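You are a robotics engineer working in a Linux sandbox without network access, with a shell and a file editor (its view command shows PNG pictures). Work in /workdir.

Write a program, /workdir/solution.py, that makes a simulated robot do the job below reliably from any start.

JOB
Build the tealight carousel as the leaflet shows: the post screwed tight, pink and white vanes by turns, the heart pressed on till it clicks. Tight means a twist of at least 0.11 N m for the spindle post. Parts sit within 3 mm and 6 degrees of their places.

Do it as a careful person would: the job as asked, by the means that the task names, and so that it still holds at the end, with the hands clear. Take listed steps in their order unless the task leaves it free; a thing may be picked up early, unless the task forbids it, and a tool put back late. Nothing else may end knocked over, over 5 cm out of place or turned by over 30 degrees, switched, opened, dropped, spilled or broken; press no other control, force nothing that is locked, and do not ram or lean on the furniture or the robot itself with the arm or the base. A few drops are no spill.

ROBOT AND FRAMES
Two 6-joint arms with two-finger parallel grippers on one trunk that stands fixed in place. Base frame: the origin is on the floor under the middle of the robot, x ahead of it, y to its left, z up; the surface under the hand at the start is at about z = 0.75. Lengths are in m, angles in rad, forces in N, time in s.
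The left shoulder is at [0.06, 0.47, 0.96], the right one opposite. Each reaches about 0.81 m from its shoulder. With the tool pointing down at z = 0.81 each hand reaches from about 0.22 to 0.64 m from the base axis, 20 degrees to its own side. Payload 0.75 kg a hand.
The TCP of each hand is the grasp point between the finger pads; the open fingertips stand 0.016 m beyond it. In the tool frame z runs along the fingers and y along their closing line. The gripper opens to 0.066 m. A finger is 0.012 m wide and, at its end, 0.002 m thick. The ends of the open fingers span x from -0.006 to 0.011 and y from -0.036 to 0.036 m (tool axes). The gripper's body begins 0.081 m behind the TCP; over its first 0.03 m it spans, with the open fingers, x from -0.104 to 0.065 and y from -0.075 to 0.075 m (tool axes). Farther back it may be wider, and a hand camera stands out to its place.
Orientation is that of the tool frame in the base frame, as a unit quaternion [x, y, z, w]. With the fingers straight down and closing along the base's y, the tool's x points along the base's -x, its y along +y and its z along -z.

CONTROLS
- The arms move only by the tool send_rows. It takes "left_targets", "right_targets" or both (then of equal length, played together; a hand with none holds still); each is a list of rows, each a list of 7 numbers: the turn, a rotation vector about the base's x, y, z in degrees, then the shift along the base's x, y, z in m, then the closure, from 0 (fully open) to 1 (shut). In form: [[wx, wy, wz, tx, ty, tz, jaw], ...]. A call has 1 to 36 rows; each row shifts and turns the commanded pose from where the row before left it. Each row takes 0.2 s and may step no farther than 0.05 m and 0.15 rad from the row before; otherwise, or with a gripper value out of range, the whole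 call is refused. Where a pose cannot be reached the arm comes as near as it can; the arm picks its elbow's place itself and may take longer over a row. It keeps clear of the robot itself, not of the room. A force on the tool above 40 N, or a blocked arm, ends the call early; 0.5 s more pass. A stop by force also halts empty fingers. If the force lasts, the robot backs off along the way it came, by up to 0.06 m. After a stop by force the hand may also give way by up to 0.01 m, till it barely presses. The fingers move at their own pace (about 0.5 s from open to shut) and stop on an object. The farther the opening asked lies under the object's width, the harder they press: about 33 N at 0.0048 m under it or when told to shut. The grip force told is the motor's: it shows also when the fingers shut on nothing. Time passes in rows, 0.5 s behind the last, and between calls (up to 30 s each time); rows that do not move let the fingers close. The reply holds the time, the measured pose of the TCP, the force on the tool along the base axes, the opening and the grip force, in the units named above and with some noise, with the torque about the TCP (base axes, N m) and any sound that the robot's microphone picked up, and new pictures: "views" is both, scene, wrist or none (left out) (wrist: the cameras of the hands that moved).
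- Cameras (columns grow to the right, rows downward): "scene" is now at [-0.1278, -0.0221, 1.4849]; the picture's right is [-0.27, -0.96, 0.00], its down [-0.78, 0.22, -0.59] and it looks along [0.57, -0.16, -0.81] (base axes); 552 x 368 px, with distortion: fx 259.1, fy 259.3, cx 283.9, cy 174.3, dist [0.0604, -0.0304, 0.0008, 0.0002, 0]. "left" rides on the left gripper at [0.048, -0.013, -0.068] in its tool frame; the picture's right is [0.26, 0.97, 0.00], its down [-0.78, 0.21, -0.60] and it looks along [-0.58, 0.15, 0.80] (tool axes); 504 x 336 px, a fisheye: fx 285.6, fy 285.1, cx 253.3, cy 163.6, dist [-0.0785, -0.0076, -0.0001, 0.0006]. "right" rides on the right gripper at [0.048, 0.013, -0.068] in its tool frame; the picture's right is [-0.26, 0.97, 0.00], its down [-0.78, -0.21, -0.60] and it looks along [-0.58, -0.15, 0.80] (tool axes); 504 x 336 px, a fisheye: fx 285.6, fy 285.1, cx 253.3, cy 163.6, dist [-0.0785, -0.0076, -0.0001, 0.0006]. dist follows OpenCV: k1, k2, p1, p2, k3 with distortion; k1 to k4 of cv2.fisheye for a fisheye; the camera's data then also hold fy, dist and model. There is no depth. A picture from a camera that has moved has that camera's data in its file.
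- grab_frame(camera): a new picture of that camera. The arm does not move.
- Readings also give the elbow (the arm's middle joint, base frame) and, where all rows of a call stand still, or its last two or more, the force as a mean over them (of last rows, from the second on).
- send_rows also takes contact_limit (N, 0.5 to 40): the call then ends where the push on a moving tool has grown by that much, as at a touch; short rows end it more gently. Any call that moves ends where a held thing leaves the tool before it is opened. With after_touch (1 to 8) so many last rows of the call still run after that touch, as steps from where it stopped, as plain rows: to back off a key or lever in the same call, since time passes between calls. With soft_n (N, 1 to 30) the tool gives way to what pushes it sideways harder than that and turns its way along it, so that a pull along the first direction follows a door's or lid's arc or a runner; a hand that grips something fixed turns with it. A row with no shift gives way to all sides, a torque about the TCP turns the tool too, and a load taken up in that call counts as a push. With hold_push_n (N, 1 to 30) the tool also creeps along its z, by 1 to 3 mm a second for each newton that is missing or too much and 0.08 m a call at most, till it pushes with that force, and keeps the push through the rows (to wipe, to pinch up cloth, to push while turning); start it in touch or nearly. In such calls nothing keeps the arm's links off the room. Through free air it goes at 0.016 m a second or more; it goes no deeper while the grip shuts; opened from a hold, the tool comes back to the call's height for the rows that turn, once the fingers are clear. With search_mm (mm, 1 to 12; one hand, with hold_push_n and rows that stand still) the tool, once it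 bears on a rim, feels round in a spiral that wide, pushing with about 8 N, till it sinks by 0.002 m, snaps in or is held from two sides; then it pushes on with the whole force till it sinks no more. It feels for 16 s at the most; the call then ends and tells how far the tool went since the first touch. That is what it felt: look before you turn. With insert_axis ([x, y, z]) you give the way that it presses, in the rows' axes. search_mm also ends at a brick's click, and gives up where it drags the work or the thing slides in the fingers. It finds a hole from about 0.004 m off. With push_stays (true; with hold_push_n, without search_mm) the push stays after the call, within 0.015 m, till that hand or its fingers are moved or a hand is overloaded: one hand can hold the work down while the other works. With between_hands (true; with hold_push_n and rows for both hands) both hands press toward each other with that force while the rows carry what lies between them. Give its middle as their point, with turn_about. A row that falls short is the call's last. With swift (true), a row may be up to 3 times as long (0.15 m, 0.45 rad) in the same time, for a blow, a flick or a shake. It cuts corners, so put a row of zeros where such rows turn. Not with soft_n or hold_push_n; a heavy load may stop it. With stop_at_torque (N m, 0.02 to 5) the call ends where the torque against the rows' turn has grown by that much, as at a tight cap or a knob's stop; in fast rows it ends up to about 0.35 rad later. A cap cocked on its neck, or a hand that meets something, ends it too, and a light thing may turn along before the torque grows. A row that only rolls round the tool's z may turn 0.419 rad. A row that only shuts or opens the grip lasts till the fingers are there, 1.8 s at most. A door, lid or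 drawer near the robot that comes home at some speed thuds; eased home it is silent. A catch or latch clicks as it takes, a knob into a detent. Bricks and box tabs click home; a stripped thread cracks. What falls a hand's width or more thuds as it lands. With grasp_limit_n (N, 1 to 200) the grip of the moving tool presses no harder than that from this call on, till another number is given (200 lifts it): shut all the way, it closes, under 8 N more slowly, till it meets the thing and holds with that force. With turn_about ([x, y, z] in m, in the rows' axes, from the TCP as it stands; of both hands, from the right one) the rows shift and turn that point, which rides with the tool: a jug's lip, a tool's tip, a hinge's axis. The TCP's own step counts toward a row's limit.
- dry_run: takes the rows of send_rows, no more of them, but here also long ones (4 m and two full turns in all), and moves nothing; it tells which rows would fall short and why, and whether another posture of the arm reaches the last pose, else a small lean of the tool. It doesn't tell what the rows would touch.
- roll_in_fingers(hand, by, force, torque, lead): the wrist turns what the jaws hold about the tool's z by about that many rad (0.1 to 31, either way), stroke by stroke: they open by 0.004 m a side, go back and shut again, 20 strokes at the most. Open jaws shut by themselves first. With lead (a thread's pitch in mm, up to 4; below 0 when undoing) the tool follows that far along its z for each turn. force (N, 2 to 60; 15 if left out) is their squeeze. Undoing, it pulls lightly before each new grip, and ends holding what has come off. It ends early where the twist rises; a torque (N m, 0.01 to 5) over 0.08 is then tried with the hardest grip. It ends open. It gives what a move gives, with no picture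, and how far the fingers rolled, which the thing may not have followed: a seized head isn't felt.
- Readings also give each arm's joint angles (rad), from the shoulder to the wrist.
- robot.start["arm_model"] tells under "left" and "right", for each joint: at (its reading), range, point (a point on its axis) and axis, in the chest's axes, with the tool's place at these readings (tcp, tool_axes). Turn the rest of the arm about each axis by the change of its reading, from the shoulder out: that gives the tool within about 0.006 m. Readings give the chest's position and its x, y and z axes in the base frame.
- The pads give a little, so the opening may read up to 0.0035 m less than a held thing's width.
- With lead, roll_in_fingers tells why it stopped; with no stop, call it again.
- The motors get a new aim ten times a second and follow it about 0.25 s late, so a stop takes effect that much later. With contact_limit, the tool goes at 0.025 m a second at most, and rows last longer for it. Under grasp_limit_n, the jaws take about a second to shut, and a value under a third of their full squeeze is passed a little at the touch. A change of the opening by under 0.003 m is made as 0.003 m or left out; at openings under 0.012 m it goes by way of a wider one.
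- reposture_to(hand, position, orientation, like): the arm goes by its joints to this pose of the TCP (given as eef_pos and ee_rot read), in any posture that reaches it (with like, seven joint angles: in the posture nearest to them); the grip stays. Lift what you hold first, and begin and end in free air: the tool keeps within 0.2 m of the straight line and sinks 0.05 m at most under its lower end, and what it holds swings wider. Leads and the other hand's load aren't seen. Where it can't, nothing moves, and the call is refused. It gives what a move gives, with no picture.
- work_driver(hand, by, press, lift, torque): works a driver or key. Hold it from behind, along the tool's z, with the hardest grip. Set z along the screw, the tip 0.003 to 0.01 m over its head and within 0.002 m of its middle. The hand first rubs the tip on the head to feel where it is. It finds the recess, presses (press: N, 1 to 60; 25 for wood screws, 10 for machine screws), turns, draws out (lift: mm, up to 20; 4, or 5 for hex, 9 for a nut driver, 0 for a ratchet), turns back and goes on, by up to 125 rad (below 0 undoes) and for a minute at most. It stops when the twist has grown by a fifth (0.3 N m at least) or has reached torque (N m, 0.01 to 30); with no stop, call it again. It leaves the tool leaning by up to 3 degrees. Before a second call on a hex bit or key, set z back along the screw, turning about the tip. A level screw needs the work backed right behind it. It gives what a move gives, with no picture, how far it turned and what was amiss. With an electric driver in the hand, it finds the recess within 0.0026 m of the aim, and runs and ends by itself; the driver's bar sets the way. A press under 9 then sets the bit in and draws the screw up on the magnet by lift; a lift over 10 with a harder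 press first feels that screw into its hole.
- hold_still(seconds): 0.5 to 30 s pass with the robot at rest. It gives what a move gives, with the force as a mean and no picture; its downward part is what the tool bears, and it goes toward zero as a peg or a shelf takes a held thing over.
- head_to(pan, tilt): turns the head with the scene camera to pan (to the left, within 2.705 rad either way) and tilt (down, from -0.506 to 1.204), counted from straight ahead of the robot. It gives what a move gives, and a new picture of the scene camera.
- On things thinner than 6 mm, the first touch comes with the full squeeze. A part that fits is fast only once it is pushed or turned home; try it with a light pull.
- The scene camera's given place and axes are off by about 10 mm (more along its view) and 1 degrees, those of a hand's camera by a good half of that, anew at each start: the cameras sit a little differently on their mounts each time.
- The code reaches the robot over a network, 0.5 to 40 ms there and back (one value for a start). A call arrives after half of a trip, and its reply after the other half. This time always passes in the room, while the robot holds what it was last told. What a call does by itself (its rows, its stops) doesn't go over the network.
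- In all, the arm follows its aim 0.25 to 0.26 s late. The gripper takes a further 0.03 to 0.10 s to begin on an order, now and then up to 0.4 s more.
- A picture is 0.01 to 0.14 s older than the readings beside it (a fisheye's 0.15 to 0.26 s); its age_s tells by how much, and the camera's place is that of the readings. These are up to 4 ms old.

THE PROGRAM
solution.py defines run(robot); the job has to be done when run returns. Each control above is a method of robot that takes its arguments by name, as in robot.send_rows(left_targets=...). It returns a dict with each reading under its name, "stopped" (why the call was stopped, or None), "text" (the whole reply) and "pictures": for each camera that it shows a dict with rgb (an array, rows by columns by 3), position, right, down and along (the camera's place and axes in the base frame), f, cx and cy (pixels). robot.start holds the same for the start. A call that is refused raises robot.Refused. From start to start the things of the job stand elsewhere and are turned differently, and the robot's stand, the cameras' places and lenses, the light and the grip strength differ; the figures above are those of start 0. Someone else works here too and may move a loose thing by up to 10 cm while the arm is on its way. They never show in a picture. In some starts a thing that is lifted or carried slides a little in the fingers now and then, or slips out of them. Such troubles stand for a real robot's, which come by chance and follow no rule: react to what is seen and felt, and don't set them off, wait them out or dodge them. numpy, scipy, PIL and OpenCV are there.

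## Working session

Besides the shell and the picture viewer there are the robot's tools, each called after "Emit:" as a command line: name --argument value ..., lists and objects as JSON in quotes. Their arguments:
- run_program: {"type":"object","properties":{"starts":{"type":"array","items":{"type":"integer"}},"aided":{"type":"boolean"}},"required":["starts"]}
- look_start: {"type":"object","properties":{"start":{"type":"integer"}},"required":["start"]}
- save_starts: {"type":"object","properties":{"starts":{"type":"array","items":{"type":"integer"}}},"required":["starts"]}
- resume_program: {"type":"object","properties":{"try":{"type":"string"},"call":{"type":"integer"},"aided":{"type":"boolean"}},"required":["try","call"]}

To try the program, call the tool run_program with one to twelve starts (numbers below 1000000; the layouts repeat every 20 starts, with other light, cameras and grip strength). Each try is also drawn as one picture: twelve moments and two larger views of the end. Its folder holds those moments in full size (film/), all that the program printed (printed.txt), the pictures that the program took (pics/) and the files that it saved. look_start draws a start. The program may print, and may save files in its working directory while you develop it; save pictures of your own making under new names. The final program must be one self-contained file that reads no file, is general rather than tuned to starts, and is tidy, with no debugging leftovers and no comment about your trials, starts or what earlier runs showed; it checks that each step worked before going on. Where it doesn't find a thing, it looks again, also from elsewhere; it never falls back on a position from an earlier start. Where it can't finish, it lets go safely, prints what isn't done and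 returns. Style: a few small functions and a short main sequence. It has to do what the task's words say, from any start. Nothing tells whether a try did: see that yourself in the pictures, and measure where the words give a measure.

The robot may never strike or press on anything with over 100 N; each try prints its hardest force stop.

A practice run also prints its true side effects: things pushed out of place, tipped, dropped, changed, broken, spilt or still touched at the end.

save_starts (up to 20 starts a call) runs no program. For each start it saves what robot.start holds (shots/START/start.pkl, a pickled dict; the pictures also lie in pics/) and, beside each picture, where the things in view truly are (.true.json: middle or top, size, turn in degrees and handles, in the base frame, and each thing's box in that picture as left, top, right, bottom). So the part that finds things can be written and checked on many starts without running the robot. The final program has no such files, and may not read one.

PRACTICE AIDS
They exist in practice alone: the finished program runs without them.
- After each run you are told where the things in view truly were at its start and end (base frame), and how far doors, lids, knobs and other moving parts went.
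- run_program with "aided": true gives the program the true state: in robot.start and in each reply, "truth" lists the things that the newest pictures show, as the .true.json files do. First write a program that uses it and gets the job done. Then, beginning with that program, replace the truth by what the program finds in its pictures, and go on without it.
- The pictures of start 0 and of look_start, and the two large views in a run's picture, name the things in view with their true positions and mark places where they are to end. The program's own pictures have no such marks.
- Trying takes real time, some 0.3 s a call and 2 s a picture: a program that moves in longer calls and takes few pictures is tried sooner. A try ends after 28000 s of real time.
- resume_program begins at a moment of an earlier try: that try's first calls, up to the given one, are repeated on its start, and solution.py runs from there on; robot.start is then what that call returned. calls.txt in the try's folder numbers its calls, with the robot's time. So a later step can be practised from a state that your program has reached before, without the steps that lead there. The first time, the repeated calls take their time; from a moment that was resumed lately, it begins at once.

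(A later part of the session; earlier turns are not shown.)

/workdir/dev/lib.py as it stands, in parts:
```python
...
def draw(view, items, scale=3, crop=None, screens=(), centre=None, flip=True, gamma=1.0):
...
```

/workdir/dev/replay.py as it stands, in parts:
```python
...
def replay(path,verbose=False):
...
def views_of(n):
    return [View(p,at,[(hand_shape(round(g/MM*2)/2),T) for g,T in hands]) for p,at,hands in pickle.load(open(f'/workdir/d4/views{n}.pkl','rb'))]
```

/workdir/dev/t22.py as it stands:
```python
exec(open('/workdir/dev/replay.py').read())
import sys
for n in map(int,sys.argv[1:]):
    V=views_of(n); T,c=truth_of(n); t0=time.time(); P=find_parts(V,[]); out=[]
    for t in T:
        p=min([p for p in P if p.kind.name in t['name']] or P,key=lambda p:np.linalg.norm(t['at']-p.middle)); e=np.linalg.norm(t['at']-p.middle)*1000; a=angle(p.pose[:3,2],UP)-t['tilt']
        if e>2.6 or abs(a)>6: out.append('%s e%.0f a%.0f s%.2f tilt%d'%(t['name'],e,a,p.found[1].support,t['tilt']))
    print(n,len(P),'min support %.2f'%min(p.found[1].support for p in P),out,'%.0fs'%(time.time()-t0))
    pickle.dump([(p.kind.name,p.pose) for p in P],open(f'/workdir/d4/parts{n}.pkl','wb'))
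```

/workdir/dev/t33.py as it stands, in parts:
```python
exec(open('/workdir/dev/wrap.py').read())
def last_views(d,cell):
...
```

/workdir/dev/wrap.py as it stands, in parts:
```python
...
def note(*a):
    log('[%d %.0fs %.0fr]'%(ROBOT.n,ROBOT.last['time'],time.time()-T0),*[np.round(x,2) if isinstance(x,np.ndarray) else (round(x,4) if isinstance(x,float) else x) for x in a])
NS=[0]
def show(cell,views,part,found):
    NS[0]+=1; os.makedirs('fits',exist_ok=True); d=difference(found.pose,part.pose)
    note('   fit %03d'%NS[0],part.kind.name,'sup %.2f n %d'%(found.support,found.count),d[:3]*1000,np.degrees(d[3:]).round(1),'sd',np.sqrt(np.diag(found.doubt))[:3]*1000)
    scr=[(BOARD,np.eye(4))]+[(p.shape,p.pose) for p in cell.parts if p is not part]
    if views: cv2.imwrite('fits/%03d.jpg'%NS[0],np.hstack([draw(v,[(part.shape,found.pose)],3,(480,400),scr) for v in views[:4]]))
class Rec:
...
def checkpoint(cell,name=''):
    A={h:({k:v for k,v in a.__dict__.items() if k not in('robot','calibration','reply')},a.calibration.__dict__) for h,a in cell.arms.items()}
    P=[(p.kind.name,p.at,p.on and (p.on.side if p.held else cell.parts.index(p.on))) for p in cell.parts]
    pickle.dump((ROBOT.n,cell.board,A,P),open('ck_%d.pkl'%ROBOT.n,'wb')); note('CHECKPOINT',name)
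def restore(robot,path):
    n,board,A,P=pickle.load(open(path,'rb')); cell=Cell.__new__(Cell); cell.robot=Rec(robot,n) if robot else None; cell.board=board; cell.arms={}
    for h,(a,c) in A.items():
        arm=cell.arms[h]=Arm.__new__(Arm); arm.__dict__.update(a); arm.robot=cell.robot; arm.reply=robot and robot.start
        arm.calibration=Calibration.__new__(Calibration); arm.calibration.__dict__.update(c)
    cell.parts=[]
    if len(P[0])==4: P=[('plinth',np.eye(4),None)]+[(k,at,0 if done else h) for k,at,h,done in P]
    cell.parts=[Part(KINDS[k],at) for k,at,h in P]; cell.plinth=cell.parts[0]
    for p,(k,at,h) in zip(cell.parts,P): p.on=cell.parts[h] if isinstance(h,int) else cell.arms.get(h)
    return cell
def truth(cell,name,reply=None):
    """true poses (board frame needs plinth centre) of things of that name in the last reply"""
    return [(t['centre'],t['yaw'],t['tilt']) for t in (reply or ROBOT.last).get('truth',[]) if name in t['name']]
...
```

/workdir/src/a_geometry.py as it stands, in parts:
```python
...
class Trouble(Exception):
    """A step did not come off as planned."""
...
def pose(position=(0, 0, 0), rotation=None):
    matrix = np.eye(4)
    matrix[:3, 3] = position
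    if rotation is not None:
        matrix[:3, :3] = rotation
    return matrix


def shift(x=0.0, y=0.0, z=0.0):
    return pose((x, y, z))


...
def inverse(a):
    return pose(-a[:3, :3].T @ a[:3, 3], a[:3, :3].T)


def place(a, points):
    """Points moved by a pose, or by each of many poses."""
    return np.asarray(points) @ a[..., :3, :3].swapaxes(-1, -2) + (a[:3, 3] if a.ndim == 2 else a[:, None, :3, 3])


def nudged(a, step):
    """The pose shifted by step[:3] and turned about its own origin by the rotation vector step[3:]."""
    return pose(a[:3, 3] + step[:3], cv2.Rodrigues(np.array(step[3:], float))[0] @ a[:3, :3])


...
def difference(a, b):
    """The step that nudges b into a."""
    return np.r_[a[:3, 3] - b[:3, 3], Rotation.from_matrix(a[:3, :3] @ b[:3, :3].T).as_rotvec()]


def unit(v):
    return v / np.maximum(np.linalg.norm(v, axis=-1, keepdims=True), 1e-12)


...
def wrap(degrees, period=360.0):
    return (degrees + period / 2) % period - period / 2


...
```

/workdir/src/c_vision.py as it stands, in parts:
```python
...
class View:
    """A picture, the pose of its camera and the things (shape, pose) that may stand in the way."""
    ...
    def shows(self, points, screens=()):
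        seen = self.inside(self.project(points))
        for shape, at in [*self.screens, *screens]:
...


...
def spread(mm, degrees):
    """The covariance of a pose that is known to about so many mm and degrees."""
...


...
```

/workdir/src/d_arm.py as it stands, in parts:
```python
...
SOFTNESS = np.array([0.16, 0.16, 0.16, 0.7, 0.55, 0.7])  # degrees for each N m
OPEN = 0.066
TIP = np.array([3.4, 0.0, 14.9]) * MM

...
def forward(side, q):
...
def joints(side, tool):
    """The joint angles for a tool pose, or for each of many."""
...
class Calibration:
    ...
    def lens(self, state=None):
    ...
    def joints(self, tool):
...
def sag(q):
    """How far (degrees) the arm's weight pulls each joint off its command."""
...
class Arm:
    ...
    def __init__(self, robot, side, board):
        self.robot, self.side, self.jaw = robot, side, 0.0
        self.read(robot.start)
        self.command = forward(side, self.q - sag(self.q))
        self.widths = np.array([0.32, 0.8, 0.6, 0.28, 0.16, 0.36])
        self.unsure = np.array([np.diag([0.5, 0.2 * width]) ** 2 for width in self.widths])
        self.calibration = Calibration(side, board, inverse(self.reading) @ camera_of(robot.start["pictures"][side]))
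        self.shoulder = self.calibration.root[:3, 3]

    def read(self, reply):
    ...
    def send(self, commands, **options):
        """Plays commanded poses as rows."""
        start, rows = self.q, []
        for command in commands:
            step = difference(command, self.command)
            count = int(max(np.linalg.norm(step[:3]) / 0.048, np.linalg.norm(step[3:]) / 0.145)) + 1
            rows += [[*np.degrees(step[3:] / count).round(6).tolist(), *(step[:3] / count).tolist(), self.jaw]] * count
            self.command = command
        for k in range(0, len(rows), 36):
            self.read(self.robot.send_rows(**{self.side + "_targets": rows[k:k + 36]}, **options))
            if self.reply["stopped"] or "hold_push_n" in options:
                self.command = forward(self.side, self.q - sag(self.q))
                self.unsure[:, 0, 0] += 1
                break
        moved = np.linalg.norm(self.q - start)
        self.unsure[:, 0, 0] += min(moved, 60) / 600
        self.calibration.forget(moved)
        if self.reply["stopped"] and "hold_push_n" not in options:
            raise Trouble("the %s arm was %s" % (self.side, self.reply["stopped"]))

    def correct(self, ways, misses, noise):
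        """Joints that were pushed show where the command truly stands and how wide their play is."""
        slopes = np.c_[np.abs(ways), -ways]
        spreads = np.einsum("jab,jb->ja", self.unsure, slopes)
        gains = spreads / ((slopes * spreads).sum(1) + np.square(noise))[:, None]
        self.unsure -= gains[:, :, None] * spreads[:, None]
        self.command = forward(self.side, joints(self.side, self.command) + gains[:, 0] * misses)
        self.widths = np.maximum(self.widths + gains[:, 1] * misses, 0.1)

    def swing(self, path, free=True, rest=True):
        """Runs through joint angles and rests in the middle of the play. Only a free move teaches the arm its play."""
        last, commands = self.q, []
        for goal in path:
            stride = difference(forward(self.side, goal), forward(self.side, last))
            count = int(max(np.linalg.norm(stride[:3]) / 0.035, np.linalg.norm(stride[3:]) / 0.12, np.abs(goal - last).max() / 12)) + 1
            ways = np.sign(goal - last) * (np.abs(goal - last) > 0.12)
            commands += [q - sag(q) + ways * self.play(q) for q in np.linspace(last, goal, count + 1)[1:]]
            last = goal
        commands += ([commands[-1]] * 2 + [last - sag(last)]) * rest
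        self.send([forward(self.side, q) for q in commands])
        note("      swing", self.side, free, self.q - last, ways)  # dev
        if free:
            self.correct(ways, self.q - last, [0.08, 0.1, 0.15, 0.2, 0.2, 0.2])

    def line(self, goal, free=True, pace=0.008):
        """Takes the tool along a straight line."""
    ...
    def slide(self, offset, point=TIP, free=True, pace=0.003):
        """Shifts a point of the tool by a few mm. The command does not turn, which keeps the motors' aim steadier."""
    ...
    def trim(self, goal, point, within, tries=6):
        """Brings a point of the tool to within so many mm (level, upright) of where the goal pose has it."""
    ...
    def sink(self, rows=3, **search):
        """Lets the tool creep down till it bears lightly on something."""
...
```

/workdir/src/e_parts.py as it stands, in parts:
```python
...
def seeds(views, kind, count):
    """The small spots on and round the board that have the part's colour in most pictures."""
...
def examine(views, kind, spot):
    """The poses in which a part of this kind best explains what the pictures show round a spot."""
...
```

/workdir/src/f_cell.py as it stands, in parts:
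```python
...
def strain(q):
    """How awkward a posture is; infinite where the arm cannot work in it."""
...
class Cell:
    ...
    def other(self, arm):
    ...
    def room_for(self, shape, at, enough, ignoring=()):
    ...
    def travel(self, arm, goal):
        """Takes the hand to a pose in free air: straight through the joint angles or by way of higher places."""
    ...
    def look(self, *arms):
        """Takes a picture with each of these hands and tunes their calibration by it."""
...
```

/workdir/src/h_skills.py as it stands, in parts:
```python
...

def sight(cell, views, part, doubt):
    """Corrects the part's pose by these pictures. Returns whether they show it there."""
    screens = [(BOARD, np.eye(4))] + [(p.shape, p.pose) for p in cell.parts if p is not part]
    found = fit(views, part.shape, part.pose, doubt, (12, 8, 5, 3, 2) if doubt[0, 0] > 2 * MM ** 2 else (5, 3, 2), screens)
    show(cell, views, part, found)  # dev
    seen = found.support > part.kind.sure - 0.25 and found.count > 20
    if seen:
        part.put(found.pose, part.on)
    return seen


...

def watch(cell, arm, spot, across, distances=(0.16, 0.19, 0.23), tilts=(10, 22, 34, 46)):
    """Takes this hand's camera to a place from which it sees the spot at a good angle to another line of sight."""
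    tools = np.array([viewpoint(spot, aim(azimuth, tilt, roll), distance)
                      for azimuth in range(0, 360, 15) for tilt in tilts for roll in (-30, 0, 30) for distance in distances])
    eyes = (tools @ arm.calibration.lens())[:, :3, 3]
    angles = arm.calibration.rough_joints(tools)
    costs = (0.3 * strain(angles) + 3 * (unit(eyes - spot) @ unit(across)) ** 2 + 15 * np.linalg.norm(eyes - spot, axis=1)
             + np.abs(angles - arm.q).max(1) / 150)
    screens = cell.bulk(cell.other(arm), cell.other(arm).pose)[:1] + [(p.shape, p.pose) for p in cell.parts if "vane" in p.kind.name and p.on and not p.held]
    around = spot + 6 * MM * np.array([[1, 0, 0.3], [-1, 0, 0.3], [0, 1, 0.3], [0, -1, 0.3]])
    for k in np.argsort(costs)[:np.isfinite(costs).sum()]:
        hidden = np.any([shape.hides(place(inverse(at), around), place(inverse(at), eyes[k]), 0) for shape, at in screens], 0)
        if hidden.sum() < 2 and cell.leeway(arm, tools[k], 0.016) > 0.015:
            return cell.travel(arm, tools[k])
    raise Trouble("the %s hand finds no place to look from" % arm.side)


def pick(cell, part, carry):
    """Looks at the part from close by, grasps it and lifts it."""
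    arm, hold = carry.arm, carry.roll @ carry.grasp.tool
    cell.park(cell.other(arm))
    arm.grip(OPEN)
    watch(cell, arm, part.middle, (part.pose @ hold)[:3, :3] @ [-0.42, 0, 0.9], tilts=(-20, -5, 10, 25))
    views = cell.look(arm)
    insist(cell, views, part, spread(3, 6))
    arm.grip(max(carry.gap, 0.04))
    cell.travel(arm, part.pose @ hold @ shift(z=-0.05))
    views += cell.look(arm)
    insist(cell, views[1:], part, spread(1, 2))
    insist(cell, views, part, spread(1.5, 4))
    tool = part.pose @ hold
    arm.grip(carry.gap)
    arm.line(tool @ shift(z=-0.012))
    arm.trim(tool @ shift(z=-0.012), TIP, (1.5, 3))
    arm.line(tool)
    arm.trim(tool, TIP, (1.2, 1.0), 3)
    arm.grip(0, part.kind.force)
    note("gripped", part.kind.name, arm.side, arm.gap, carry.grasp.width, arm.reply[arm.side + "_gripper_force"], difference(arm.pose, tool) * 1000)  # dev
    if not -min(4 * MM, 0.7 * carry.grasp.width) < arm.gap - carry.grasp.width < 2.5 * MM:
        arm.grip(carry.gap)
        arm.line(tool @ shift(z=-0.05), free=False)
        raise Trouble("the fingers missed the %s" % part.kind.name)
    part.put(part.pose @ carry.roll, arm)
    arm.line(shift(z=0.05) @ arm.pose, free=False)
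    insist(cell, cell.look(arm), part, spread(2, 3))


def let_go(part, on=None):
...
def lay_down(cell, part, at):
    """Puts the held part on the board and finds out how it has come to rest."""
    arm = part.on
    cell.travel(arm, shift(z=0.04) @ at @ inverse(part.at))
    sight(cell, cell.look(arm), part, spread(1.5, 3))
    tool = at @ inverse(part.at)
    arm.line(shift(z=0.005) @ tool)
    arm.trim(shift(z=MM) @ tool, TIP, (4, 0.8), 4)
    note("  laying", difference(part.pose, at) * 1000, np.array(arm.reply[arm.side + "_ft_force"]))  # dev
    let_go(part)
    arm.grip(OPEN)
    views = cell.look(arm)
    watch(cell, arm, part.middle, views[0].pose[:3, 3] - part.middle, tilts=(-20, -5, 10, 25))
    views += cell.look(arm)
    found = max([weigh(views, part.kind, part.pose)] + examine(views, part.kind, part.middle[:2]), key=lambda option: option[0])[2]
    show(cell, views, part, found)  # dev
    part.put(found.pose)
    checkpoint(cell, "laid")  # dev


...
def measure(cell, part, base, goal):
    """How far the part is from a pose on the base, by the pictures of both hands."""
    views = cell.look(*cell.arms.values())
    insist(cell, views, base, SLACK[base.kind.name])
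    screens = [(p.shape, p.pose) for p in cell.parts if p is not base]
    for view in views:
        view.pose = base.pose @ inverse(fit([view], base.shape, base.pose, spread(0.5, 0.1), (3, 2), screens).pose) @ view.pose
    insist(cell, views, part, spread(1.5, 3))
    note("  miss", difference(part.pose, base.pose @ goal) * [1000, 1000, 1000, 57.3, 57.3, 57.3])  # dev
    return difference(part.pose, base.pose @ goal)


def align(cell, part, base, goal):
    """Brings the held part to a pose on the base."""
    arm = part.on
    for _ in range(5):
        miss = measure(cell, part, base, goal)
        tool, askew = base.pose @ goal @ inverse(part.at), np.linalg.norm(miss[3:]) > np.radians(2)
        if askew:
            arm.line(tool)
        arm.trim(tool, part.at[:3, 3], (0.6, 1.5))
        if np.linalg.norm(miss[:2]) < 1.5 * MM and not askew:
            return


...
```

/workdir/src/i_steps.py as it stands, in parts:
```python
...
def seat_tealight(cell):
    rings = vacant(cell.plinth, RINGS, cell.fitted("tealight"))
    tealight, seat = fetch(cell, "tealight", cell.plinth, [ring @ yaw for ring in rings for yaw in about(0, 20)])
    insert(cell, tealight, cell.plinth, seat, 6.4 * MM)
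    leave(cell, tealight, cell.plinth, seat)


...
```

```bash
cd /workdir; cat > dev/t34.py <<'E'
exec(open('/workdir/dev/lib.py').read())
side,D=pickle.load(open('runs/027_start47/data.pkl','rb'))
C=np.array([d[1][-1] for d in D]); Q=np.array([d[2] for d in D]); E=(Q-C-np.array([sag(q) for q in Q])).reshape(24,5,6)
print('cmd steps',np.diff(C,axis=0)[5:10])
for s in (0,1):
    e=E[2+s::2]; print('mean',e.mean(0)); print('sd',e.std(0))
R=np.concatenate([E[2+s::2]-E[2+s::2].mean(0) for s in (0,1)])
for j in range(6): print(j,np.corrcoef(R[:,:,j].T)[[0,0,0,0,1,2,3],[1,2,3,4,2,3,4]])
print(E[:,:,4].T)
E
python dev/t34.py
```

```text
cmd steps [[ 0.15   0.2    0.2   -0.098 -0.399  0.203]
 [ 0.15   0.2    0.2   -0.1   -0.399  0.205]
 [ 0.15   0.2    0.2   -0.101 -0.399  0.207]
 [ 0.15   0.2    0.2   -0.102 -0.398  0.209]
 [-2.2   -3.191 -3.214 -2.621  6.396 -3.825]]
mean [[ 0.027  1.179  0.07   0.132 -0.312  0.464]
 [ 0.165  1.21   0.02   0.031 -0.253  0.402]
 [ 0.276  1.128  0.124 -0.076 -0.323  0.453]
 [ 0.244  1.185  0.026 -0.067 -0.243  0.374]
 [ 0.226  1.12   0.166 -0.07  -0.393  0.38 ]]
sd [[0.103 0.26  0.414 0.18  0.276 0.185]
 [0.105 0.212 0.302 0.181 0.193 0.186]
 [0.102 0.188 0.29  0.16  0.175 0.156]
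 [0.101 0.201 0.239 0.189 0.144 0.197]
 [0.074 0.197 0.291 0.158 0.14  0.139]]
mean [[-0.021 -0.56  -0.744 -0.214 -0.078 -0.137]
 [-0.151 -0.573 -0.699 -0.098 -0.101 -0.215]
 [-0.244 -0.544 -0.779  0.032 -0.04  -0.235]
 [-0.234 -0.537 -0.795  0.08   0.001 -0.274]
 [-0.26  -0.571 -0.764  0.107 -0.018 -0.279]]
sd [[0.137 0.243 0.467 0.215 0.324 0.175]
 [0.109 0.209 0.331 0.214 0.243 0.2  ]
 [0.071 0.213 0.349 0.187 0.268 0.212]
 [0.076 0.196 0.334 0.164 0.253 0.206]
 [0.071 0.227 0.396 0.181 0.283 0.233]]
0 [0.974 0.805 0.474 0.524 0.883 0.655 0.702]
1 [0.902 0.792 0.653 0.567 0.878 0.933 0.913]
2 [0.89  0.699 0.617 0.491 0.82  0.864 0.867]
3 [0.932 0.835 0.714 0.661 0.955 0.886 0.928]
4 [0.723 0.346 0.45  0.346 0.609 0.713 0.694]
5 [0.902 0.688 0.652 0.505 0.829 0.739 0.842]
[[-0.693  0.181 -0.31  -0.134 -0.314 -0.293 -0.459  0.017 -0.485 -0.424 -0.333 -0.053 -0.051 -0.491 -0.028  0.477 -0.008 -0.06  -0.172 -0.317 -1.034  0.578 -0.238 -0.161]
 [-0.696 -0.46  -0.399 -0.175 -0.259 -0.402 -0.334 -0.189 -0.505  0.139 -0.254  0.207 -0.014 -0.251 -0.124  0.303  0.043 -0.206 -0.064 -0.389 -0.603  0.164 -0.27  -0.312]
 [-0.437 -0.043 -0.634 -0.232 -0.291 -0.206 -0.269 -0.252 -0.731  0.404 -0.18  -0.298 -0.25  -0.114 -0.173  0.454 -0.217 -0.152 -0.249 -0.315 -0.249  0.235 -0.314  0.039]
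 [-0.758 -0.097 -0.386  0.048 -0.209 -0.307 -0.018 -0.22  -0.384  0.206 -0.261  0.02  -0.223  0.117 -0.11   0.382 -0.057 -0.218 -0.211 -0.34  -0.295  0.425 -0.523 -0.108]
 [-0.399 -0.148 -0.486 -0.117 -0.538 -0.291 -0.331 -0.407 -0.591  0.466 -0.54  -0.279 -0.246 -0.051 -0.307  0.269 -0.123 -0.191 -0.275  0.111 -0.437  0.427 -0.452 -0.131]]
```

```bash
cd /workdir && cat >> dev/t34.py <<'E'
print('---')
R=E.copy()
for s in (0,1): R[s::2]-=E[2+s::2].mean(0)
X=R.reshape(-1,6)
print('turn: corr with before',[round(np.corrcoef(R[1:,0,j],R[:-1,4,j])[0,1],2) for j in range(6)],'step sd',(R[1:,0]-R[:-1,4]).std(0))
for lag in (1,2,3): print('shift lag',lag,(R[:,1+lag:]-R[:,1:-lag]).reshape(-1,6).std(0))
# cartesian
T=np.array([difference(forward(side,q),forward(side,q-r))*[1e3,1e3,1e3,57.3,57.3,57.3] for q,r in zip(Q,X)]).reshape(24,5,6)
print('cart sd',T.reshape(-1,6).std(0)); print('cart turn step',(T[1:,0]-T[:-1,4]).std(0))
for lag in (1,2,3): print('cart shift lag',lag,(T[:,1+lag:]-T[:,1:-lag]).reshape(-1,6).std(0))
print(T[4:10].reshape(-1,6))
E
python dev/t34.py | sed -n '/---/,$p'
```

```text
---
turn: corr with before [np.float64(-0.02), np.float64(0.44), np.float64(0.24), np.float64(-0.02), np.float64(0.05), np.float64(0.17)] step sd [0.141 0.249 0.486 0.262 0.362 0.233]
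shift lag 1 [0.065 0.101 0.198 0.074 0.195 0.125]
shift lag 2 [0.084 0.126 0.22  0.097 0.164 0.152]
shift lag 3 [0.086 0.169 0.297 0.121 0.217 0.171]
cart sd [0.77  0.807 0.872 0.132 0.137 0.101]
cart turn step [1.049 0.928 0.867 0.168 0.169 0.116]
cart shift lag 1 [0.542 0.575 0.838 0.1   0.106 0.081]
cart shift lag 2 [0.754 0.716 1.031 0.108 0.117 0.085]
cart shift lag 3 [0.76  0.762 0.969 0.108 0.138 0.101]
[[-0.094  0.531  1.525 -0.028 -0.07   0.013]
 [-0.541  0.506  0.098  0.068  0.035  0.035]
 [-0.87   0.69   0.152  0.092  0.097  0.122]
 [-0.221  0.487  0.449  0.061 -0.006  0.026]
 [-0.258  0.449  0.325 -0.038 -0.031 -0.007]
 [ 0.781  0.868  0.942 -0.003 -0.25  -0.004]
 [ 0.501  0.868  0.744 -0.061 -0.206  0.207]
 [ 0.048  0.322  1.818 -0.149 -0.136  0.325]
 [-0.401  0.259  0.819 -0.134 -0.113  0.193]
 [-1.053  0.629  0.275 -0.016 -0.035  0.182]
 [-1.503  0.738 -0.102  0.02   0.132  0.046]
 [-1.144  0.206 -0.11  -0.01   0.116  0.058]
 [-1.173  0.288  0.155  0.012  0.179  0.03 ]
 [-1.723 -0.411  0.843  0.114  0.112  0.01 ]
 [-0.963  0.252 -0.672  0.073  0.189  0.053]
 [ 0.881 -0.14   0.576 -0.148  0.044  0.077]
 [ 1.002 -0.444  0.488 -0.25  -0.032  0.074]
 [ 0.547 -0.184  0.442 -0.183 -0.109 -0.047]
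 [-0.398 -0.847  1.141 -0.221 -0.115  0.042]
 [ 0.151  0.621  0.494 -0.163 -0.138  0.096]
 [-0.492  0.135  0.326  0.06  -0.154  0.074]
 [-0.636  0.307  0.489  0.063 -0.206 -0.007]
 [-0.261  0.086  0.26  -0.053 -0.247  0.023]
 [-0.219  0.286  0.447 -0.011 -0.091  0.01 ]
 [-0.758  0.553 -0.186  0.068 -0.053  0.02 ]
 [-1.225 -0.426 -1.565  0.027 -0.036  0.082]
 [-1.509  0.28  -1.555  0.385  0.165  0.071]
 [-1.364  0.336 -1.574  0.486  0.211 -0.064]
 [-0.097 -0.441  0.457  0.217 -0.136 -0.101]
 [ 0.657  0.021  0.346  0.308 -0.037 -0.117]]
```

```bash
cd /workdir && python - <<'E'
def sub(fn,a,b):
    s=open(fn).read(); assert s.count(a)==1,(fn,a); open(fn,'w').write(s.replace(a,b))
d='src/d_arm.py'
sub(d,'''OPEN = 0.066
''','''WANDER = np.array([0.1, 0.22, 0.36, 0.19, 0.25, 0.19])  # degrees by which the motors' aims stray anew in every long move
OPEN = 0.066
''')
sub(d,'''        self.unsure = np.array([np.diag([0.5, 0.2 * width]) ** 2 for width in self.widths])
''','''        self.stray, self.unsure = np.zeros(6), np.array([np.diag([0.5, 0.2 * width, 0]) ** 2 for width in self.widths])
''')
sub(d,'''                self.command = forward(self.side, self.q - sag(self.q))
                self.unsure''','''                self.command, self.stray = forward(self.side, self.q - sag(self.q)), np.zeros(6)
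                self.unsure''')
sub(d,'min(moved, 60) / 600','min(moved, 60) / 1200')
sub(d,'''    def correct(self, ways, misses, noise):
        """Joints that were pushed show where the command truly stands and how wide their play is."""
        slopes = np.c_[np.abs(ways), -ways]
        spreads = np.einsum("jab,jb->ja", self.unsure, slopes)
        gains = spreads / ((slopes * spreads).sum(1) + np.square(noise))[:, None]
        self.unsure -= gains[:, :, None] * spreads[:, None]
        self.command = forward(self.side, joints(self.side, self.command) + gains[:, 0] * misses)
        self.widths = np.maximum(self.widths + gains[:, 1] * misses, 0.1)
''','''    def correct(self, ways, misses):
        """Joints that were pushed show where the command truly stands, how wide their play is and how their aim has strayed."""
        slopes = np.c_[np.abs(ways), -ways, np.abs(ways)]
        spreads = np.einsum("jab,jb->ja", self.unsure, slopes)
        gains = spreads / ((slopes * spreads).sum(1) + 0.05 ** 2)[:, None]
        self.unsure -= gains[:, :, None] * spreads[:, None]
        self.command = forward(self.side, joints(self.side, self.command) + (gains[:, 0] + gains[:, 2]) * misses)
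        self.widths, self.stray = np.maximum(self.widths + gains[:, 1] * misses, 0.1), self.stray + gains[:, 2] * misses
''')
sub(d,'''        last, commands = self.q, []
        for goal in path:''','''        self.command, self.stray = forward(self.side, joints(self.side, self.command) - self.stray), np.zeros(6)
        self.unsure[:, 2], self.unsure[:, :, 2], self.unsure[:, 2, 2] = 0, 0, WANDER ** 2
        last, commands = self.q, []
        for goal in path:''')
sub(d,'self.correct(ways, self.q - last, [0.08, 0.1, 0.15, 0.2, 0.2, 0.2])','self.correct(ways, self.q - last)')
sub(d,'''        if free:
            self.unsure[:, 0, 0] += 0.03 ** 2
            self.correct(np.where(np.abs(self.q - q) > 0.12, np.sign(self.q - before), ways), self.q - q, [0.06, 0.08, 0.16, 0.1, 0.14, 0.1])
''','''        self.unsure[:, 2, 2] += (0.4 * WANDER) ** 2
        note("      slide", q - before, self.q - before, np.linalg.norm(command[:3, 3] - self.command[:3, 3]) * 1000)  # dev
        if free:
            self.correct(np.where(np.abs(self.q - q) > 0.12, np.sign(self.q - before), ways), self.q - q)
''')
sub('dev/wrap.py',"arm.reply=robot and robot.start\n","arm.reply=robot and robot.start\n        if not hasattr(arm,'stray'): arm.stray=np.zeros(6); arm.unsure=np.pad(arm.unsure,((0,0),(0,1),(0,1)))\n")
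E
cat > solution.py <<'E'
exec(open('/workdir/dev/wrap.py').read())
def run(robot):
    cell=restore(robot,'/workdir/runs/025_start47/ck_74.pkl'); part=[p for p in cell.parts if p.held][0]; arm=part.on
    P=part.at[:3,3]; out=unit(-arm.shoulder*[1,1,0]); R=np.array([out,np.cross(UP,out),UP]); rng=np.random.default_rng(0)
    arm.line(shift(z=.04)@arm.pose); home=arm.pose
    for k in range(14):
        g=nudged(home,np.r_[rng.normal(0,.01,2),0,rng.normal(0,.05,3)]); arm.line(shift(z=.02)@g); arm.line(g); M=[]
        for j in range(7):
            m=place(g,P)-place(arm.pose,P); M.append(R@m*1000)
            if np.hypot(*m[:2])<.0004 and abs(m[2])<.0012: break
            arm.slide(m,P)
        p=place(arm.pose,P); arm.slide([0,0,-.004],P); note('RES',' '.join('%.1f/%.1f'%(np.hypot(*m[:2]),m[2]) for m in M),'DOWN',R@(place(arm.pose,P)-p)*1000)
E
```

```text
(no output)
```

Emit:
resume_program --try "025_start47" --call 74 --aided true

```text
start 47: the program ran to its end; ended at 301 s after 104 calls; force stops 0; side effects: carousel light is still touched; picture: runs/028_start47/film.png
truly, at the start (base frame, m): pink tealight middle [0.418, 0.132, 0.77], turned -114.0 degrees; pink tealight middle [0.416, 0.004, 0.77], turned -76.0 degrees; pink tealight middle [0.394, -0.097, 0.77], turned 113.0 degrees; pink tealight middle [0.415, -0.176, 0.77], turned -60.0 degrees; rotor hub middle [0.64, -0.189, 0.768], turned -146.0 degrees; pink vane middle [0.506, -0.185, 0.78], turned 0.0 degrees; white vane middle [0.501, 0.108, 0.77], turned -173.0 degrees; pink vane middle [0.506, 0.217, 0.78], turned 0.0 degrees; white vane middle [0.506, -0.247, 0.78], turned 0.0 degrees; pink vane middle [0.546, -0.368, 0.764], turned -114.0 degrees; white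 vane middle [0.555, 0.342, 0.764], turned 117.0 degrees; spindle post middle [0.63, 0.135, 0.828], turned -90.0 degrees; heart finial middle [0.425, -0.264, 0.767], turned 114.0 degrees; carousel kit board middle [0.52, -0.015, 0.764], turned -90.0 degrees; carousel plinth middle [0.54, -0.015, 0.775], turned -90.0 degrees
truly, at the end (base frame, m): pink tealight middle [0.418, 0.132, 0.77], turned -114.0 degrees; pink tealight middle [0.5, 0.041, 0.834], turned -66.0 degrees; pink tealight middle [0.394, -0.097, 0.77], turned 113.0 degrees; pink tealight middle [0.415, -0.176, 0.77], turned -60.0 degrees; rotor hub middle [0.64, -0.189, 0.768], turned -146.0 degrees; pink vane middle [0.506, -0.185, 0.78], turned 0.0 degrees; white vane middle [0.501, 0.108, 0.77], turned -173.0 degrees; pink vane middle [0.506, 0.217, 0.78], turned 0.0 degrees; white vane middle [0.506, -0.247, 0.78], turned 0.0 degrees; pink vane middle [0.546, -0.368, 0.764], turned -114.0 degrees; white vane middle [0.555, 0.342, 0.764], turned 117.0 degrees; spindle post middle [0.63, 0.135, 0.828], turned -90.0 degrees; heart finial middle [0.425, -0.264, 0.767], turned 114.0 degrees; carousel plinth middle [0.54, -0.015, 0.775], turned -90.0 degrees; carousel kit board middle [0.52, -0.015, 0.764], turned -90.0 degrees; carousel leaflet middle [0.818, -0.041, 0.883], turned -86.0 degrees
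```

```bash
cd /workdir; grep RES runs/028_start47/log.txt; grep -v swing runs/028_start47/log.txt | sed -n '1,40p' | cut -c1-140
```

```text
[85 161s 11r] RES 1.8/1.2 2.9/-3.2 0.8/0.9 0.9/-0.9 0.9/-1.0 1.5/1.5 1.4/1.2 DOWN [ 0.43 -0.12 -3.4 ]
[95 176s 20r] RES 1.9/1.5 3.4/-1.6 0.7/0.9 0.5/0.7 0.5/0.5 0.7/0.3 0.7/0.1 DOWN [-0.56  0.16 -3.91]
[103 188s 28r] RES 1.5/2.6 0.8/-0.2 0.8/-0.2 1.1/-0.7 0.5/-0.9 0.1/-0.3 DOWN [ 0.86 -0.31 -3.88]
[108 196s 33r] RES 1.1/-0.5 0.5/0.2 0.2/0.1 DOWN [-0.05  0.02 -3.29]
[114 205s 40r] RES 1.4/0.0 0.7/-0.7 0.5/-0.6 0.2/-0.2 DOWN [ 0.93  0.06 -4.18]
[119 213s 45r] RES 0.6/-1.6 0.9/1.0 0.3/0.5 DOWN [ 1.98 -0.17 -2.19]
[123 219s 49r] RES 1.3/-1.2 0.3/0.3 DOWN [ 1.04 -0.09 -1.39]
[129 228s 55r] RES 1.8/0.2 1.3/-0.0 0.6/0.1 0.1/0.3 DOWN [ 0.92 -0.25 -2.1 ]
[137 241s 63r] RES 1.1/0.3 0.7/0.5 1.5/-0.8 1.1/-0.2 0.6/0.0 0.2/-0.2 DOWN [ 1.99 -0.12 -1.93]
[144 251s 70r] RES 2.2/-0.8 0.9/1.1 1.9/0.6 0.5/-0.1 0.4/-0.4 DOWN [ 0.45 -0.14 -3.11]
[154 266s 81r] RES 0.7/1.8 0.4/1.5 0.5/-0.9 1.3/-1.4 1.0/-1.1 0.9/1.5 1.1/1.3 DOWN [ 1.01  0.22 -1.69]
[162 277s 91r] RES 1.0/-1.6 0.5/-0.1 0.7/0.1 0.8/0.0 0.4/-0.1 0.1/-0.1 DOWN [-0.22  0.19 -3.19]
[172 292s 101r] RES 0.9/-0.7 1.2/-1.2 1.4/-1.2 1.2/1.5 0.7/0.9 0.8/-1.1 0.7/-1.0 DOWN [-0.22  0.03 -4.5 ]
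[178 301s 107r] RES 0.7/-1.6 2.0/-2.1 0.5/-0.1 0.3/-0.1 DOWN [ 1.22  0.19 -1.6 ]
[78 151s 5r]       slide [-0.13  0.   -0.2   0.    0.   -0.2 ] [-0.19 -0.02 -0.62  0.07 -0.17 -0.19] 3.7858
[79 153s 6r]       slide [ 0.05  0.    0.51 -0.02  0.    0.  ] [ 0.1   0.06  0.49 -0.08  0.19  0.05] 3.9881
[80 154s 7r]       slide [ 0.    0.   -0.13 -0.    0.    0.  ] [ 0.01  0.   -0.3  -0.    0.07  0.01] 3.3871
[81 155s 8r]       slide [0.   0.   0.14 0.   0.   0.  ] [ 0.   -0.01 -0.01  0.    0.01 -0.  ] 2.3206
[82 157s 8r]       slide [-0.05  0.    0.14  0.    0.   -0.02] [-0.12 -0.01  0.4   0.09  0.01 -0.19] 3.1611
[83 158s 9r]       slide [ 0.08  0.   -0.25 -0.1   0.    0.  ] [ 0.1  -0.1   0.16 -0.08 -0.17  0.17] 2.9275
[84 159s 10r]       slide [-0.03  0.   -0.16  0.   -0.13 -0.01] [ 0.01  0.04 -0.42 -0.    0.09  0.01] 3.6073
[85 161s 11r]       slide [ 0.01  0.    0.83 -0.03 -1.13  0.  ] [-0.    0.06  0.68  0.   -1.14 -0.  ] 2.7857
[85 161s 11r] RES 1.8/1.2 2.9/-3.2 0.8/0.9 0.9/-0.9 0.9/-1.0 1.5/1.5 1.4/1.2 DOWN [ 0.43 -0.12 -3.4 ]
[88 166s 14r]       slide [ 0.03  0.06 -0.33  0.   -0.07  0.  ] [ 0.01  0.35 -1.08 -0.07 -0.08  0.08] 3.99
[89 168s 15r]       slide [ 0.   -0.1   0.31  0.03  0.54  0.  ] [-0.   -0.13  0.52  0.    0.4  -0.  ] 3.8112
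[90 169s 16r]       slide [ 0.02  0.   -0.13  0.    0.    0.  ] [-0.    0.02 -0.07  0.07  0.05 -0.15] 1.95
[91 170s 17r]       slide [ 0.    0.   -0.13  0.    0.07  0.  ] [ 0.   -0.02 -0.01 -0.    0.03  0.  ] 2.0839
[92 172s 18r]       slide [ 0.01  0.   -0.08  0.    0.    0.  ] [ 0.06 -0.01 -0.02 -0.04  0.03  0.19] 2.4377
[93 173s 19r]       slide [-0.04  0.    0.    0.   -0.14  0.  ] [ 0.01 -0.05  0.09 -0.01 -0.15  0.02] 2.964
[94 174s 20r]       slide [-0.06  0.    0.    0.03 -0.08 -0.04] [-0.   -0.06  0.13  0.   -0.29 -0.  ] 3.3159
[95 176s 20r]       slide [ 0.01  0.    0.87  0.   -1.22  0.  ] [ 0.07  0.01  0.86 -0.16 -1.16  0.09] 1.9033
[95 176s 20r] RES 1.9/1.5 3.4/-1.6 0.7/0.9 0.5/0.7 0.5/0.5 0.7/0.3 0.7/0.1 DOWN [-0.56  0.16 -3.91]
[98 181s 24r]       slide [-0.06  0.   -0.48  0.16  0.35 -0.31] [-0.   -0.07 -0.45  0.2   0.46 -0.19] 2.2305
[99 182s 25r]       slide [-0.07  0.    0.06  0.   -0.14  0.  ] [-0.12  0.05 -0.1  -0.08  0.07  0.03] 2.5264
[100 183s 25r]       slide [ 0.07  0.    0.07 -0.02 -0.14  0.1 ] [ 0.04  0.01 -0.04 -0.28 -0.16  0.11] 2.2011
[101 185s 26r]       slide [ 0.1   0.    0.12 -0.05  0.    0.14] [ 0.07 -0.05  0.05  0.03 -0.01  0.05] 2.1558
[102 186s 27r]       slide [ 0.    0.    0.16  0.   -0.12  0.  ] [-0.01 -0.03  0.19 -0.01 -0.15  0.  ] 1.3124
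[103 188s 28r]       slide [ 0.02  0.27  0.42 -0.32 -0.89  0.4 ] [-0.01  0.38  0.18 -0.27 -0.8   0.37] 4.0059
[103 188s 28r] RES 1.5/2.6 0.8/-0.2 0.8/-0.2 1.1/-0.7 0.5/-0.9 0.1/-0.3 DOWN [ 0.86 -0.31 -3.88]
[106 193s 31r]       slide [0.   0.   0.02 0.04 0.26 0.  ] [-0.02 -0.14  0.36  0.01 -0.05 -0.02] 3.5231
[107 194s 32r]       slide [ 0.    0.    0.    0.13 -0.09 -0.1 ] [-0.02  0.02 -0.07  0.12  0.04 -0.02] 2.6949
[108 196s 33r]       slide [ 0.    0.    0.85  0.   -1.18  0.  ] [ 0.01  0.06  0.65 -0.   -0.99  0.01] 1.1292
[108 196s 33r] RES 1.1/-0.5 0.5/0.2 0.2/0.1 DOWN [-0.05  0.02 -3.29]
[111 201s 37r]       slide [ 0.11  0.    0.    0.   -0.16  0.  ] [ 0.14  0.01 -0.06 -0.34 -0.24  0.39] 2.5807
[112 202s 38r]       slide [0.05 0.   0.1  0.   0.   0.  ] [ 0.04  0.05 -0.12 -0.07  0.19  0.15] 2.729
[113 203s 39r]       slide [ 0.03  0.    0.11  0.   -0.07  0.  ] [ 0.02 -0.01  0.1  -0.02 -0.09  0.04] 2.136
[114 205s 40r]       slide [-0.01  0.25  0.41  0.02 -0.94  0.02] [ 0.01  0.29  0.44 -0.05 -1.14 -0.08] 4.0034
[114 205s 40r] RES 1.4/0.0 0.7/-0.7 0.5/-0.6 0.2/-0.2 DOWN [ 0.93  0.06 -4.18]
[117 210s 43r]       slide [ 0.    0.    0.3   0.   -0.28  0.  ] [-0.01  0.01  0.46 -0.05 -0.3  -0.02] 2.1313
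[118 211s 44r]       slide [-0.    0.   -0.16  0.06  0.   -0.07] [ 0.01  0.01 -0.08  0.05 -0.04  0.01] 2.7023
[119 213s 45r]       slide [ 0.01  0.25  0.41 -0.02 -0.84  0.01] [-0.    0.29  0.08 -0.05 -0.88  0.1 ] 4.1295
[119 213s 45r] RES 0.6/-1.6 0.9/1.0 0.3/0.5 DOWN [ 1.98 -0.17 -2.19]
[122 218s 48r]       slide [-0.11  0.    0.18  0.09  0.   -0.05] [-0.11 -0.04  0.33  0.11 -0.12 -0.1 ] 3.2631
[123 219s 49r]       slide [ 0.    0.    0.85  0.   -1.18  0.  ] [-0.01  0.03  0.36  0.01 -0.85 -0.02] 1.2903
```

```bash
cd /workdir && export OMP_NUM_THREADS=1 && python - <<'E'
def sub(fn,a,b):
    s=open(fn).read(); assert s.count(a)==1,(fn,a); open(fn,'w').write(s.replace(a,b))
h='src/h_skills.py'
s=open(h).read()
a=s.index('def sight('); b=s.index('def watch(')
s=s[:a]+'''def sight(cell, views, part, *doubts):
    """Corrects the part's pose by these pictures, with the first doubt that will do. Returns whether they show it there."""
    screens = [(BOARD, np.eye(4))] + [(p.shape, p.pose) for p in cell.parts if p is not part]
    fits = [fit(views, part.shape, part.pose, doubt, (12, 8, 5, 3, 2) if doubt[0, 0] > 2 * MM ** 2 else (5, 3, 2), screens) for doubt in doubts]
    found = next(found for found in fits if found.support >= max(other.support for other in fits) - 0.1)
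    show(cell, views, part, found)  # dev
    seen = found.support > part.kind.sure - 0.3 and found.count > 20
    if seen:
        part.put(found.pose, part.on)
    return seen


def insist(cell, views, part, *doubts):
    if not sight(cell, views, part, *doubts):
        raise Trouble("the %s is not where it should be" % part.kind.name)


IN_HAND = spread(0.7, 0.8), spread(2.5, 5)


'''+s[b:]
open(h,'w').write(s)
sub(h,'''    part.put(part.pose @ carry.roll, arm)
''','''    part.at, part.on = nudged(np.eye(4), difference(inverse(arm.pose) @ tool, np.eye(4)) * [1, 0, 1, 0, 1, 0]) @ inverse(carry.grasp.tool), arm
''')
sub(h,'insist(cell, cell.look(arm), part, spread(2, 3))','insist(cell, cell.look(arm), part, *IN_HAND)')
sub(h,'sight(cell, cell.look(arm), part, spread(1.5, 3))','sight(cell, cell.look(arm), part, *IN_HAND)')
sub(h,'insist(cell, views, part, spread(1.5, 3))','insist(cell, views, part, *IN_HAND)')
s=open(h).read()
a=s.index('def align(')
s=s[:a]+'''def align(cell, part, base, goal, within):
    """Brings the held part to within so many mm of a pose on the base."""
    arm = part.on
    for _ in range(5):
        miss = measure(cell, part, base, goal)
        tool, askew = base.pose @ goal @ inverse(part.at), np.linalg.norm(miss[3:]) > np.radians(2)
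        if strain(arm.calibration.joints(tool)) > 6 or cell.room_for(arm.shape, tool, MM, [part]) < -2 * MM:
            raise Trouble("the %s has shifted too far in the fingers" % part.kind.name)
        if askew:
            arm.line(tool)
        if arm.trim(tool, part.at[:3, 3], (within, 1.5), 10) and np.linalg.norm(miss[:2]) < 1.5 * MM and not askew:
            return


def seated(miss):
    return np.linalg.norm(miss[:2]) < 2.5 * MM and miss[2] < 2 * MM and np.linalg.norm(miss[3:5]) < np.radians(6)


def hover(cell, part, base, goal, depth):
    """Takes the held part over its place on the base, which is so deep, and has the other hand watch."""
    arm, wanted = part.on, base.pose @ goal
    cell.travel(arm, shift(z=depth + 0.03) @ wanted @ inverse(part.at))
    arm.line(shift(z=depth + 0.007) @ wanted @ inverse(part.at))
    mouth = wanted[:3, 3] + depth * UP * (base.kind.name != "hub")
    watch(cell, cell.other(arm), mouth, (arm.pose @ arm.calibration.lens())[:3, 3] - mouth)


def insert(cell, part, base, goal, depth):
    """Lets the held part feel its way into its place. It starts a little short, as the play carries a sinking tool outward."""
    arm = part.on
    hover(cell, part, base, goal, depth)
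    for _ in range(4):
        start = pose(1.7 * MM * unit((arm.shoulder - base.middle) * [1, 1, 0]) + (depth + 3 * MM) * UP)
        align(cell, part, base, inverse(base.pose) @ start @ base.pose @ goal, 0.7)
        checkpoint(cell, "aligned")  # dev
        arm.sink(search_mm=3)
        miss = measure(cell, part, base, goal)
        if seated(miss):
            return
        arm.line(shift(z=depth + 0.01 - miss[2]) @ arm.pose)
    raise Trouble("the %s does not go in" % part.kind.name)


def leave(cell, part, base, goal):
    """Lets the part go and checks that it stays in its place."""
    let_go(part, base)
    part.at = goal
    if not seated(measure(cell, part, base, goal)):
        part.put(part.pose)
        raise Trouble("the %s does not sit in its place" % part.kind.name)
    note("DONE", part.kind.name, part.at[:3, 3] * 1000, truth(cell, part.kind.name), truth(cell, "plinth"))  # dev
    checkpoint(cell, part.kind.name)  # dev
'''
open(h,'w').write(s)
sub('src/i_steps.py','''    insert(cell, tealight, cell.plinth, seat, 6.4 * MM)
''','''    hover(cell, tealight, cell.plinth, seat, 6.4 * MM)
    align(cell, tealight, cell.plinth, shift(z=8.5 * MM) @ seat, 0.45)
''')
w='dev/wrap.py'
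sub(w,"    if views: cv2.imwrite","    if views: pickle.dump(([(v.key,v.pose,[(round(s.gapmm),a) for s,a in v.screens if hasattr(s,'gapmm')]) for v in views],part.kind.name,part.pose,found.pose,[(p.kind.name,p.pose) for p in cell.parts if p is not part]),open('fits/%03d.pkl'%NS[0],'wb'))\n    if views: cv2.imwrite")
open(w,'a').write('''_hs=hand_shape
def hand_shape(g): s=_hs(g); s.gapmm=g; return s
_vi=View.__init__
def _vi2(self,picture,*a): _vi(self,picture,*a); self.key=(np.round(picture['position'],4).tolist(),int(picture['rgb'].sum()))
View.__init__=_vi2
def load_fit(d,k):
    V,name,prior,found,others=pickle.load(open(d+'/fits/%03d.pkl'%k,'rb')); out=[]; J={f:json.load(open(f)) for f in glob.glob(d+'/pics/*t.json')}
    for key,at,hands in V:
        for f,j in J.items():
            if np.allclose(j['position'],key[0],atol=2e-4):
                rgb=cv2.imread(f[:-4]+'png')[...,::-1].copy()
                if int(rgb.sum())==key[1]: out.append(View(dict(j,rgb=rgb),at,[(hand_shape(g),a) for g,a in hands])); break
    return out,KINDS[name],prior,found,[(BOARD,np.eye(4))]+[(KINDS[n].shape,a) for n,a in others]
''')
E
cp -r d4 /tmp/d4_backup 2>/dev/null; (python dev/t22.py 0 2 3 6 9 > /tmp/a.txt & python dev/t22.py 10 12 15 17 19 > /tmp/b.txt; wait; cat /tmp/a.txt /tmp/b.txt)
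```

```text
0 13 min support 0.75 ['white vane e3 a-0 s0.91 tilt75'] 57s
2 12 min support 0.67 ['pink tealight e105 a3 s0.77 tilt0', 'white vane e3 a0 s0.93 tilt2', 'pink vane e4 a-1 s0.79 tilt75'] 62s
3 13 min support 0.71 [] 69s
6 13 min support 0.75 [] 71s
9 13 min support 0.77 [] 71s
10 13 min support 0.83 [] 59s
12 13 min support 0.69 [] 53s
15 13 min support 0.77 [] 56s
17 13 min support 0.73 [] 58s
19 13 min support 0.71 [] 67s
```

```bash
cd /workdir && export OMP_NUM_THREADS=1 && cp /tmp/d4_backup/parts*.pkl d4/ && cat > dev/t35.py <<'E'
exec(open('/workdir/dev/replay.py').read())
import sys
K=KINDS['tealight']
for n in map(int,sys.argv[1:]):
    V=views_of(n); P=[a for k,a in pickle.load(open(f'/workdir/d4/parts{n}.pkl','rb')) if k=='tealight']; out=[]; false=[]
    for i,spot in enumerate(seeds(V,K,10)):
        o=examine(V,K,spot)
        if not o: continue
        m,_,f=max(o,key=lambda o:o[0]); d=min(np.linalg.norm(f.pose[:3,3]-a[:3,3]) for a in P)
        (out if d<.01 else false).append('%d:%.2f'%(i,f.support)+(' e%.1f'%(d*1000) if d<.01 else ' m%d'%m))
    print(n,out,'false',sorted(false,key=lambda s:s.split(':')[1])[-2:],flush=True)
E
(python dev/t35.py 0 1 2 3 4 5 6 7 8 9 > /tmp/a.txt & python dev/t35.py 10 11 12 13 14 15 16 17 18 19 > /tmp/b.txt; wait; cat /tmp/a.txt /tmp/b.txt)
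```

```text
0 ['0:0.95 e0.3', '1:0.93 e0.4', '2:0.96 e0.5', '6:1.00 e0.5'] false ['4:0.50 m25', '9:0.64 m17']
1 ['0:0.94 e0.6', '1:0.93 e0.9', '2:0.99 e0.9', '3:0.83 e0.7'] false ['6:0.43 m4', '5:0.53 m14']
2 ['0:0.69 e1.2', '1:0.94 e1.4', '2:0.75 e0.9', '3:0.96 e0.9'] false ['5:0.45 m3', '9:0.52 m9']
3 ['0:0.72 e1.2', '1:0.91 e0.8', '2:0.71 e1.7', '3:0.91 e0.2'] false ['7:0.44 m9', '4:0.47 m5']
4 ['0:0.97 e0.7', '1:0.89 e1.4', '2:0.80 e0.8', '3:1.00 e0.2'] false ['9:0.55 m15', '6:0.69 m34']
5 ['0:0.99 e0.2', '1:0.96 e0.2', '2:0.97 e0.8', '3:0.99 e0.9'] false ['6:0.54 m26', '4:0.61 m17']
6 ['0:0.99 e0.2', '1:1.00 e0.2', '2:0.99 e0.4', '3:0.94 e0.5'] false ['9:0.51 m0', '6:0.61 m28']
7 ['0:1.00 e0.6', '1:1.00 e0.4', '2:1.00 e0.6', '3:1.00 e0.9'] false ['7:0.41 m2', '8:0.48 m1']
8 ['0:0.72 e1.2', '1:0.76 e1.4', '2:0.95 e0.8', '3:0.92 e0.7'] false ['6:0.54 m27', '8:0.55 m28']
9 ['2:0.94 e1.4', '3:0.95 e0.3', '4:0.92 e0.9', '5:0.99 e1.0'] false ['8:0.52 m116', '1:0.53 m126']
10 ['1:0.95 e0.3', '2:0.96 e0.4', '3:0.95 e0.1', '4:0.99 e0.4'] false ['5:0.47 m25', '0:0.51 m128']
11 ['0:0.98 e0.9', '1:0.71 e2.3', '2:0.91 e1.2', '3:0.94 e0.9'] false ['7:0.46 m12', '4:0.58 m26']
12 ['0:0.84 e0.6', '1:0.92 e0.7', '2:1.00 e0.1', '4:1.00 e0.5'] false ['3:0.49 m21', '7:0.54 m20']
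13 ['0:0.87 e0.7', '1:0.78 e0.8', '2:0.84 e0.9', '3:0.84 e1.4'] false ['5:0.39 m4', '9:0.41 m12']
14 ['1:0.81 e1.3', '2:0.73 e1.3', '3:0.97 e0.4', '4:0.85 e1.2'] false ['0:0.43 m20', '9:0.62 m6']
15 ['1:0.99 e0.6', '2:0.96 e0.7', '3:0.84 e0.9', '4:1.00 e0.5'] false ['5:0.38 m38', '0:0.42 m81']
16 ['0:0.90 e0.8', '3:0.82 e0.8', '4:0.88 e0.9', '5:0.79 e0.9'] false ['6:0.41 m67', '1:0.44 m85']
17 ['0:0.90 e0.9', '1:0.76 e1.5', '2:0.89 e0.6', '3:0.74 e1.6'] false ['4:0.58 m105', '9:0.62 m141']
18 ['0:0.92 e0.7', '1:1.00 e0.7', '2:0.85 e1.1', '3:0.83 e0.5'] false ['5:0.59 m26', '6:0.62 m32']
19 ['0:1.00 e0.3', '1:0.93 e0.3', '2:0.87 e0.5', '3:0.84 e0.7'] false ['6:0.45 m17', '7:0.59 m31']
```

```bash
cd /workdir && export OMP_NUM_THREADS=1 && rm -f v/*.png && cat > dev/t36.py <<'E'
exec(open('/workdir/dev/replay.py').read())
K=KINDS['tealight']; rows=[]
for n,i in ((2,0),(3,0),(8,0),(11,1)):
    V=views_of(n); spot=seeds(V,K,10)[i]; f=max(examine(V,K,spot),key=lambda o:o[0])[2]
    W=sorted([v for v in V if v.shows(np.array([[*spot,.015]]))[0]],key=lambda v:np.linalg.norm(v.pose[:2,3]-spot))[:5]
    print(n,[round(fit([v],K.shape,f.pose,spread(.01,.01),(2,)).support,2) for v in W])
    rows.append(np.hstack([draw(v,[(K.shape,f.pose)],4,(250,230)) for v in W]))
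cv2.imwrite('v/a.png',np.vstack(rows))
E
python dev/t36.py
```

```text
2 [np.float32(0.91), np.float32(0.54), np.float32(0.95), np.float32(1.0), np.float32(0.25)]
3 [np.float32(0.7), np.float32(0.88), np.float32(0.48), np.float32(0.76), np.float32(0.82)]
8 [np.float32(0.66), np.float32(0.74), np.float32(0.64), np.float32(1.0), np.float32(0.7)]
11 [np.float32(0.62), np.float32(0.65), np.float32(0.94), np.float32(0.76)]Traceback (most recent call last):
  File "/workdir/dev/t36.py", line 8, in <module>
    cv2.imwrite('v/a.png',np.vstack(rows))
                          ~~~~~~~~~^^^^^^
    return _nx.concatenate(arrs, 0, dtype=dtype, casting=casting)
           ~~~~~~~~~~~~~~~^^^^^^^^^^^^^^^^^^^^^^^^^^^^^^^^^^^^^^^
ValueError: all the input array dimensions except for the concatenation axis must match exactly, but along dimension 1, the array at index 0 has size 1250 and the array at index 3 has size 1000
```

View /workdir/v/a.png

```text
The path /workdir/v/a.png does not exist. Please provide a valid path.
```

```bash
cd /workdir && export OMP_NUM_THREADS=1 && sed -i 's/for v in W\]))$/for v in (W+W)[:5]]))/; s/((2,0),(3,0),(8,0),(11,1))/((2,0),(3,0),(11,1))/' dev/t36.py && python dev/t36.py >/dev/null
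```

```text
(no output)
```

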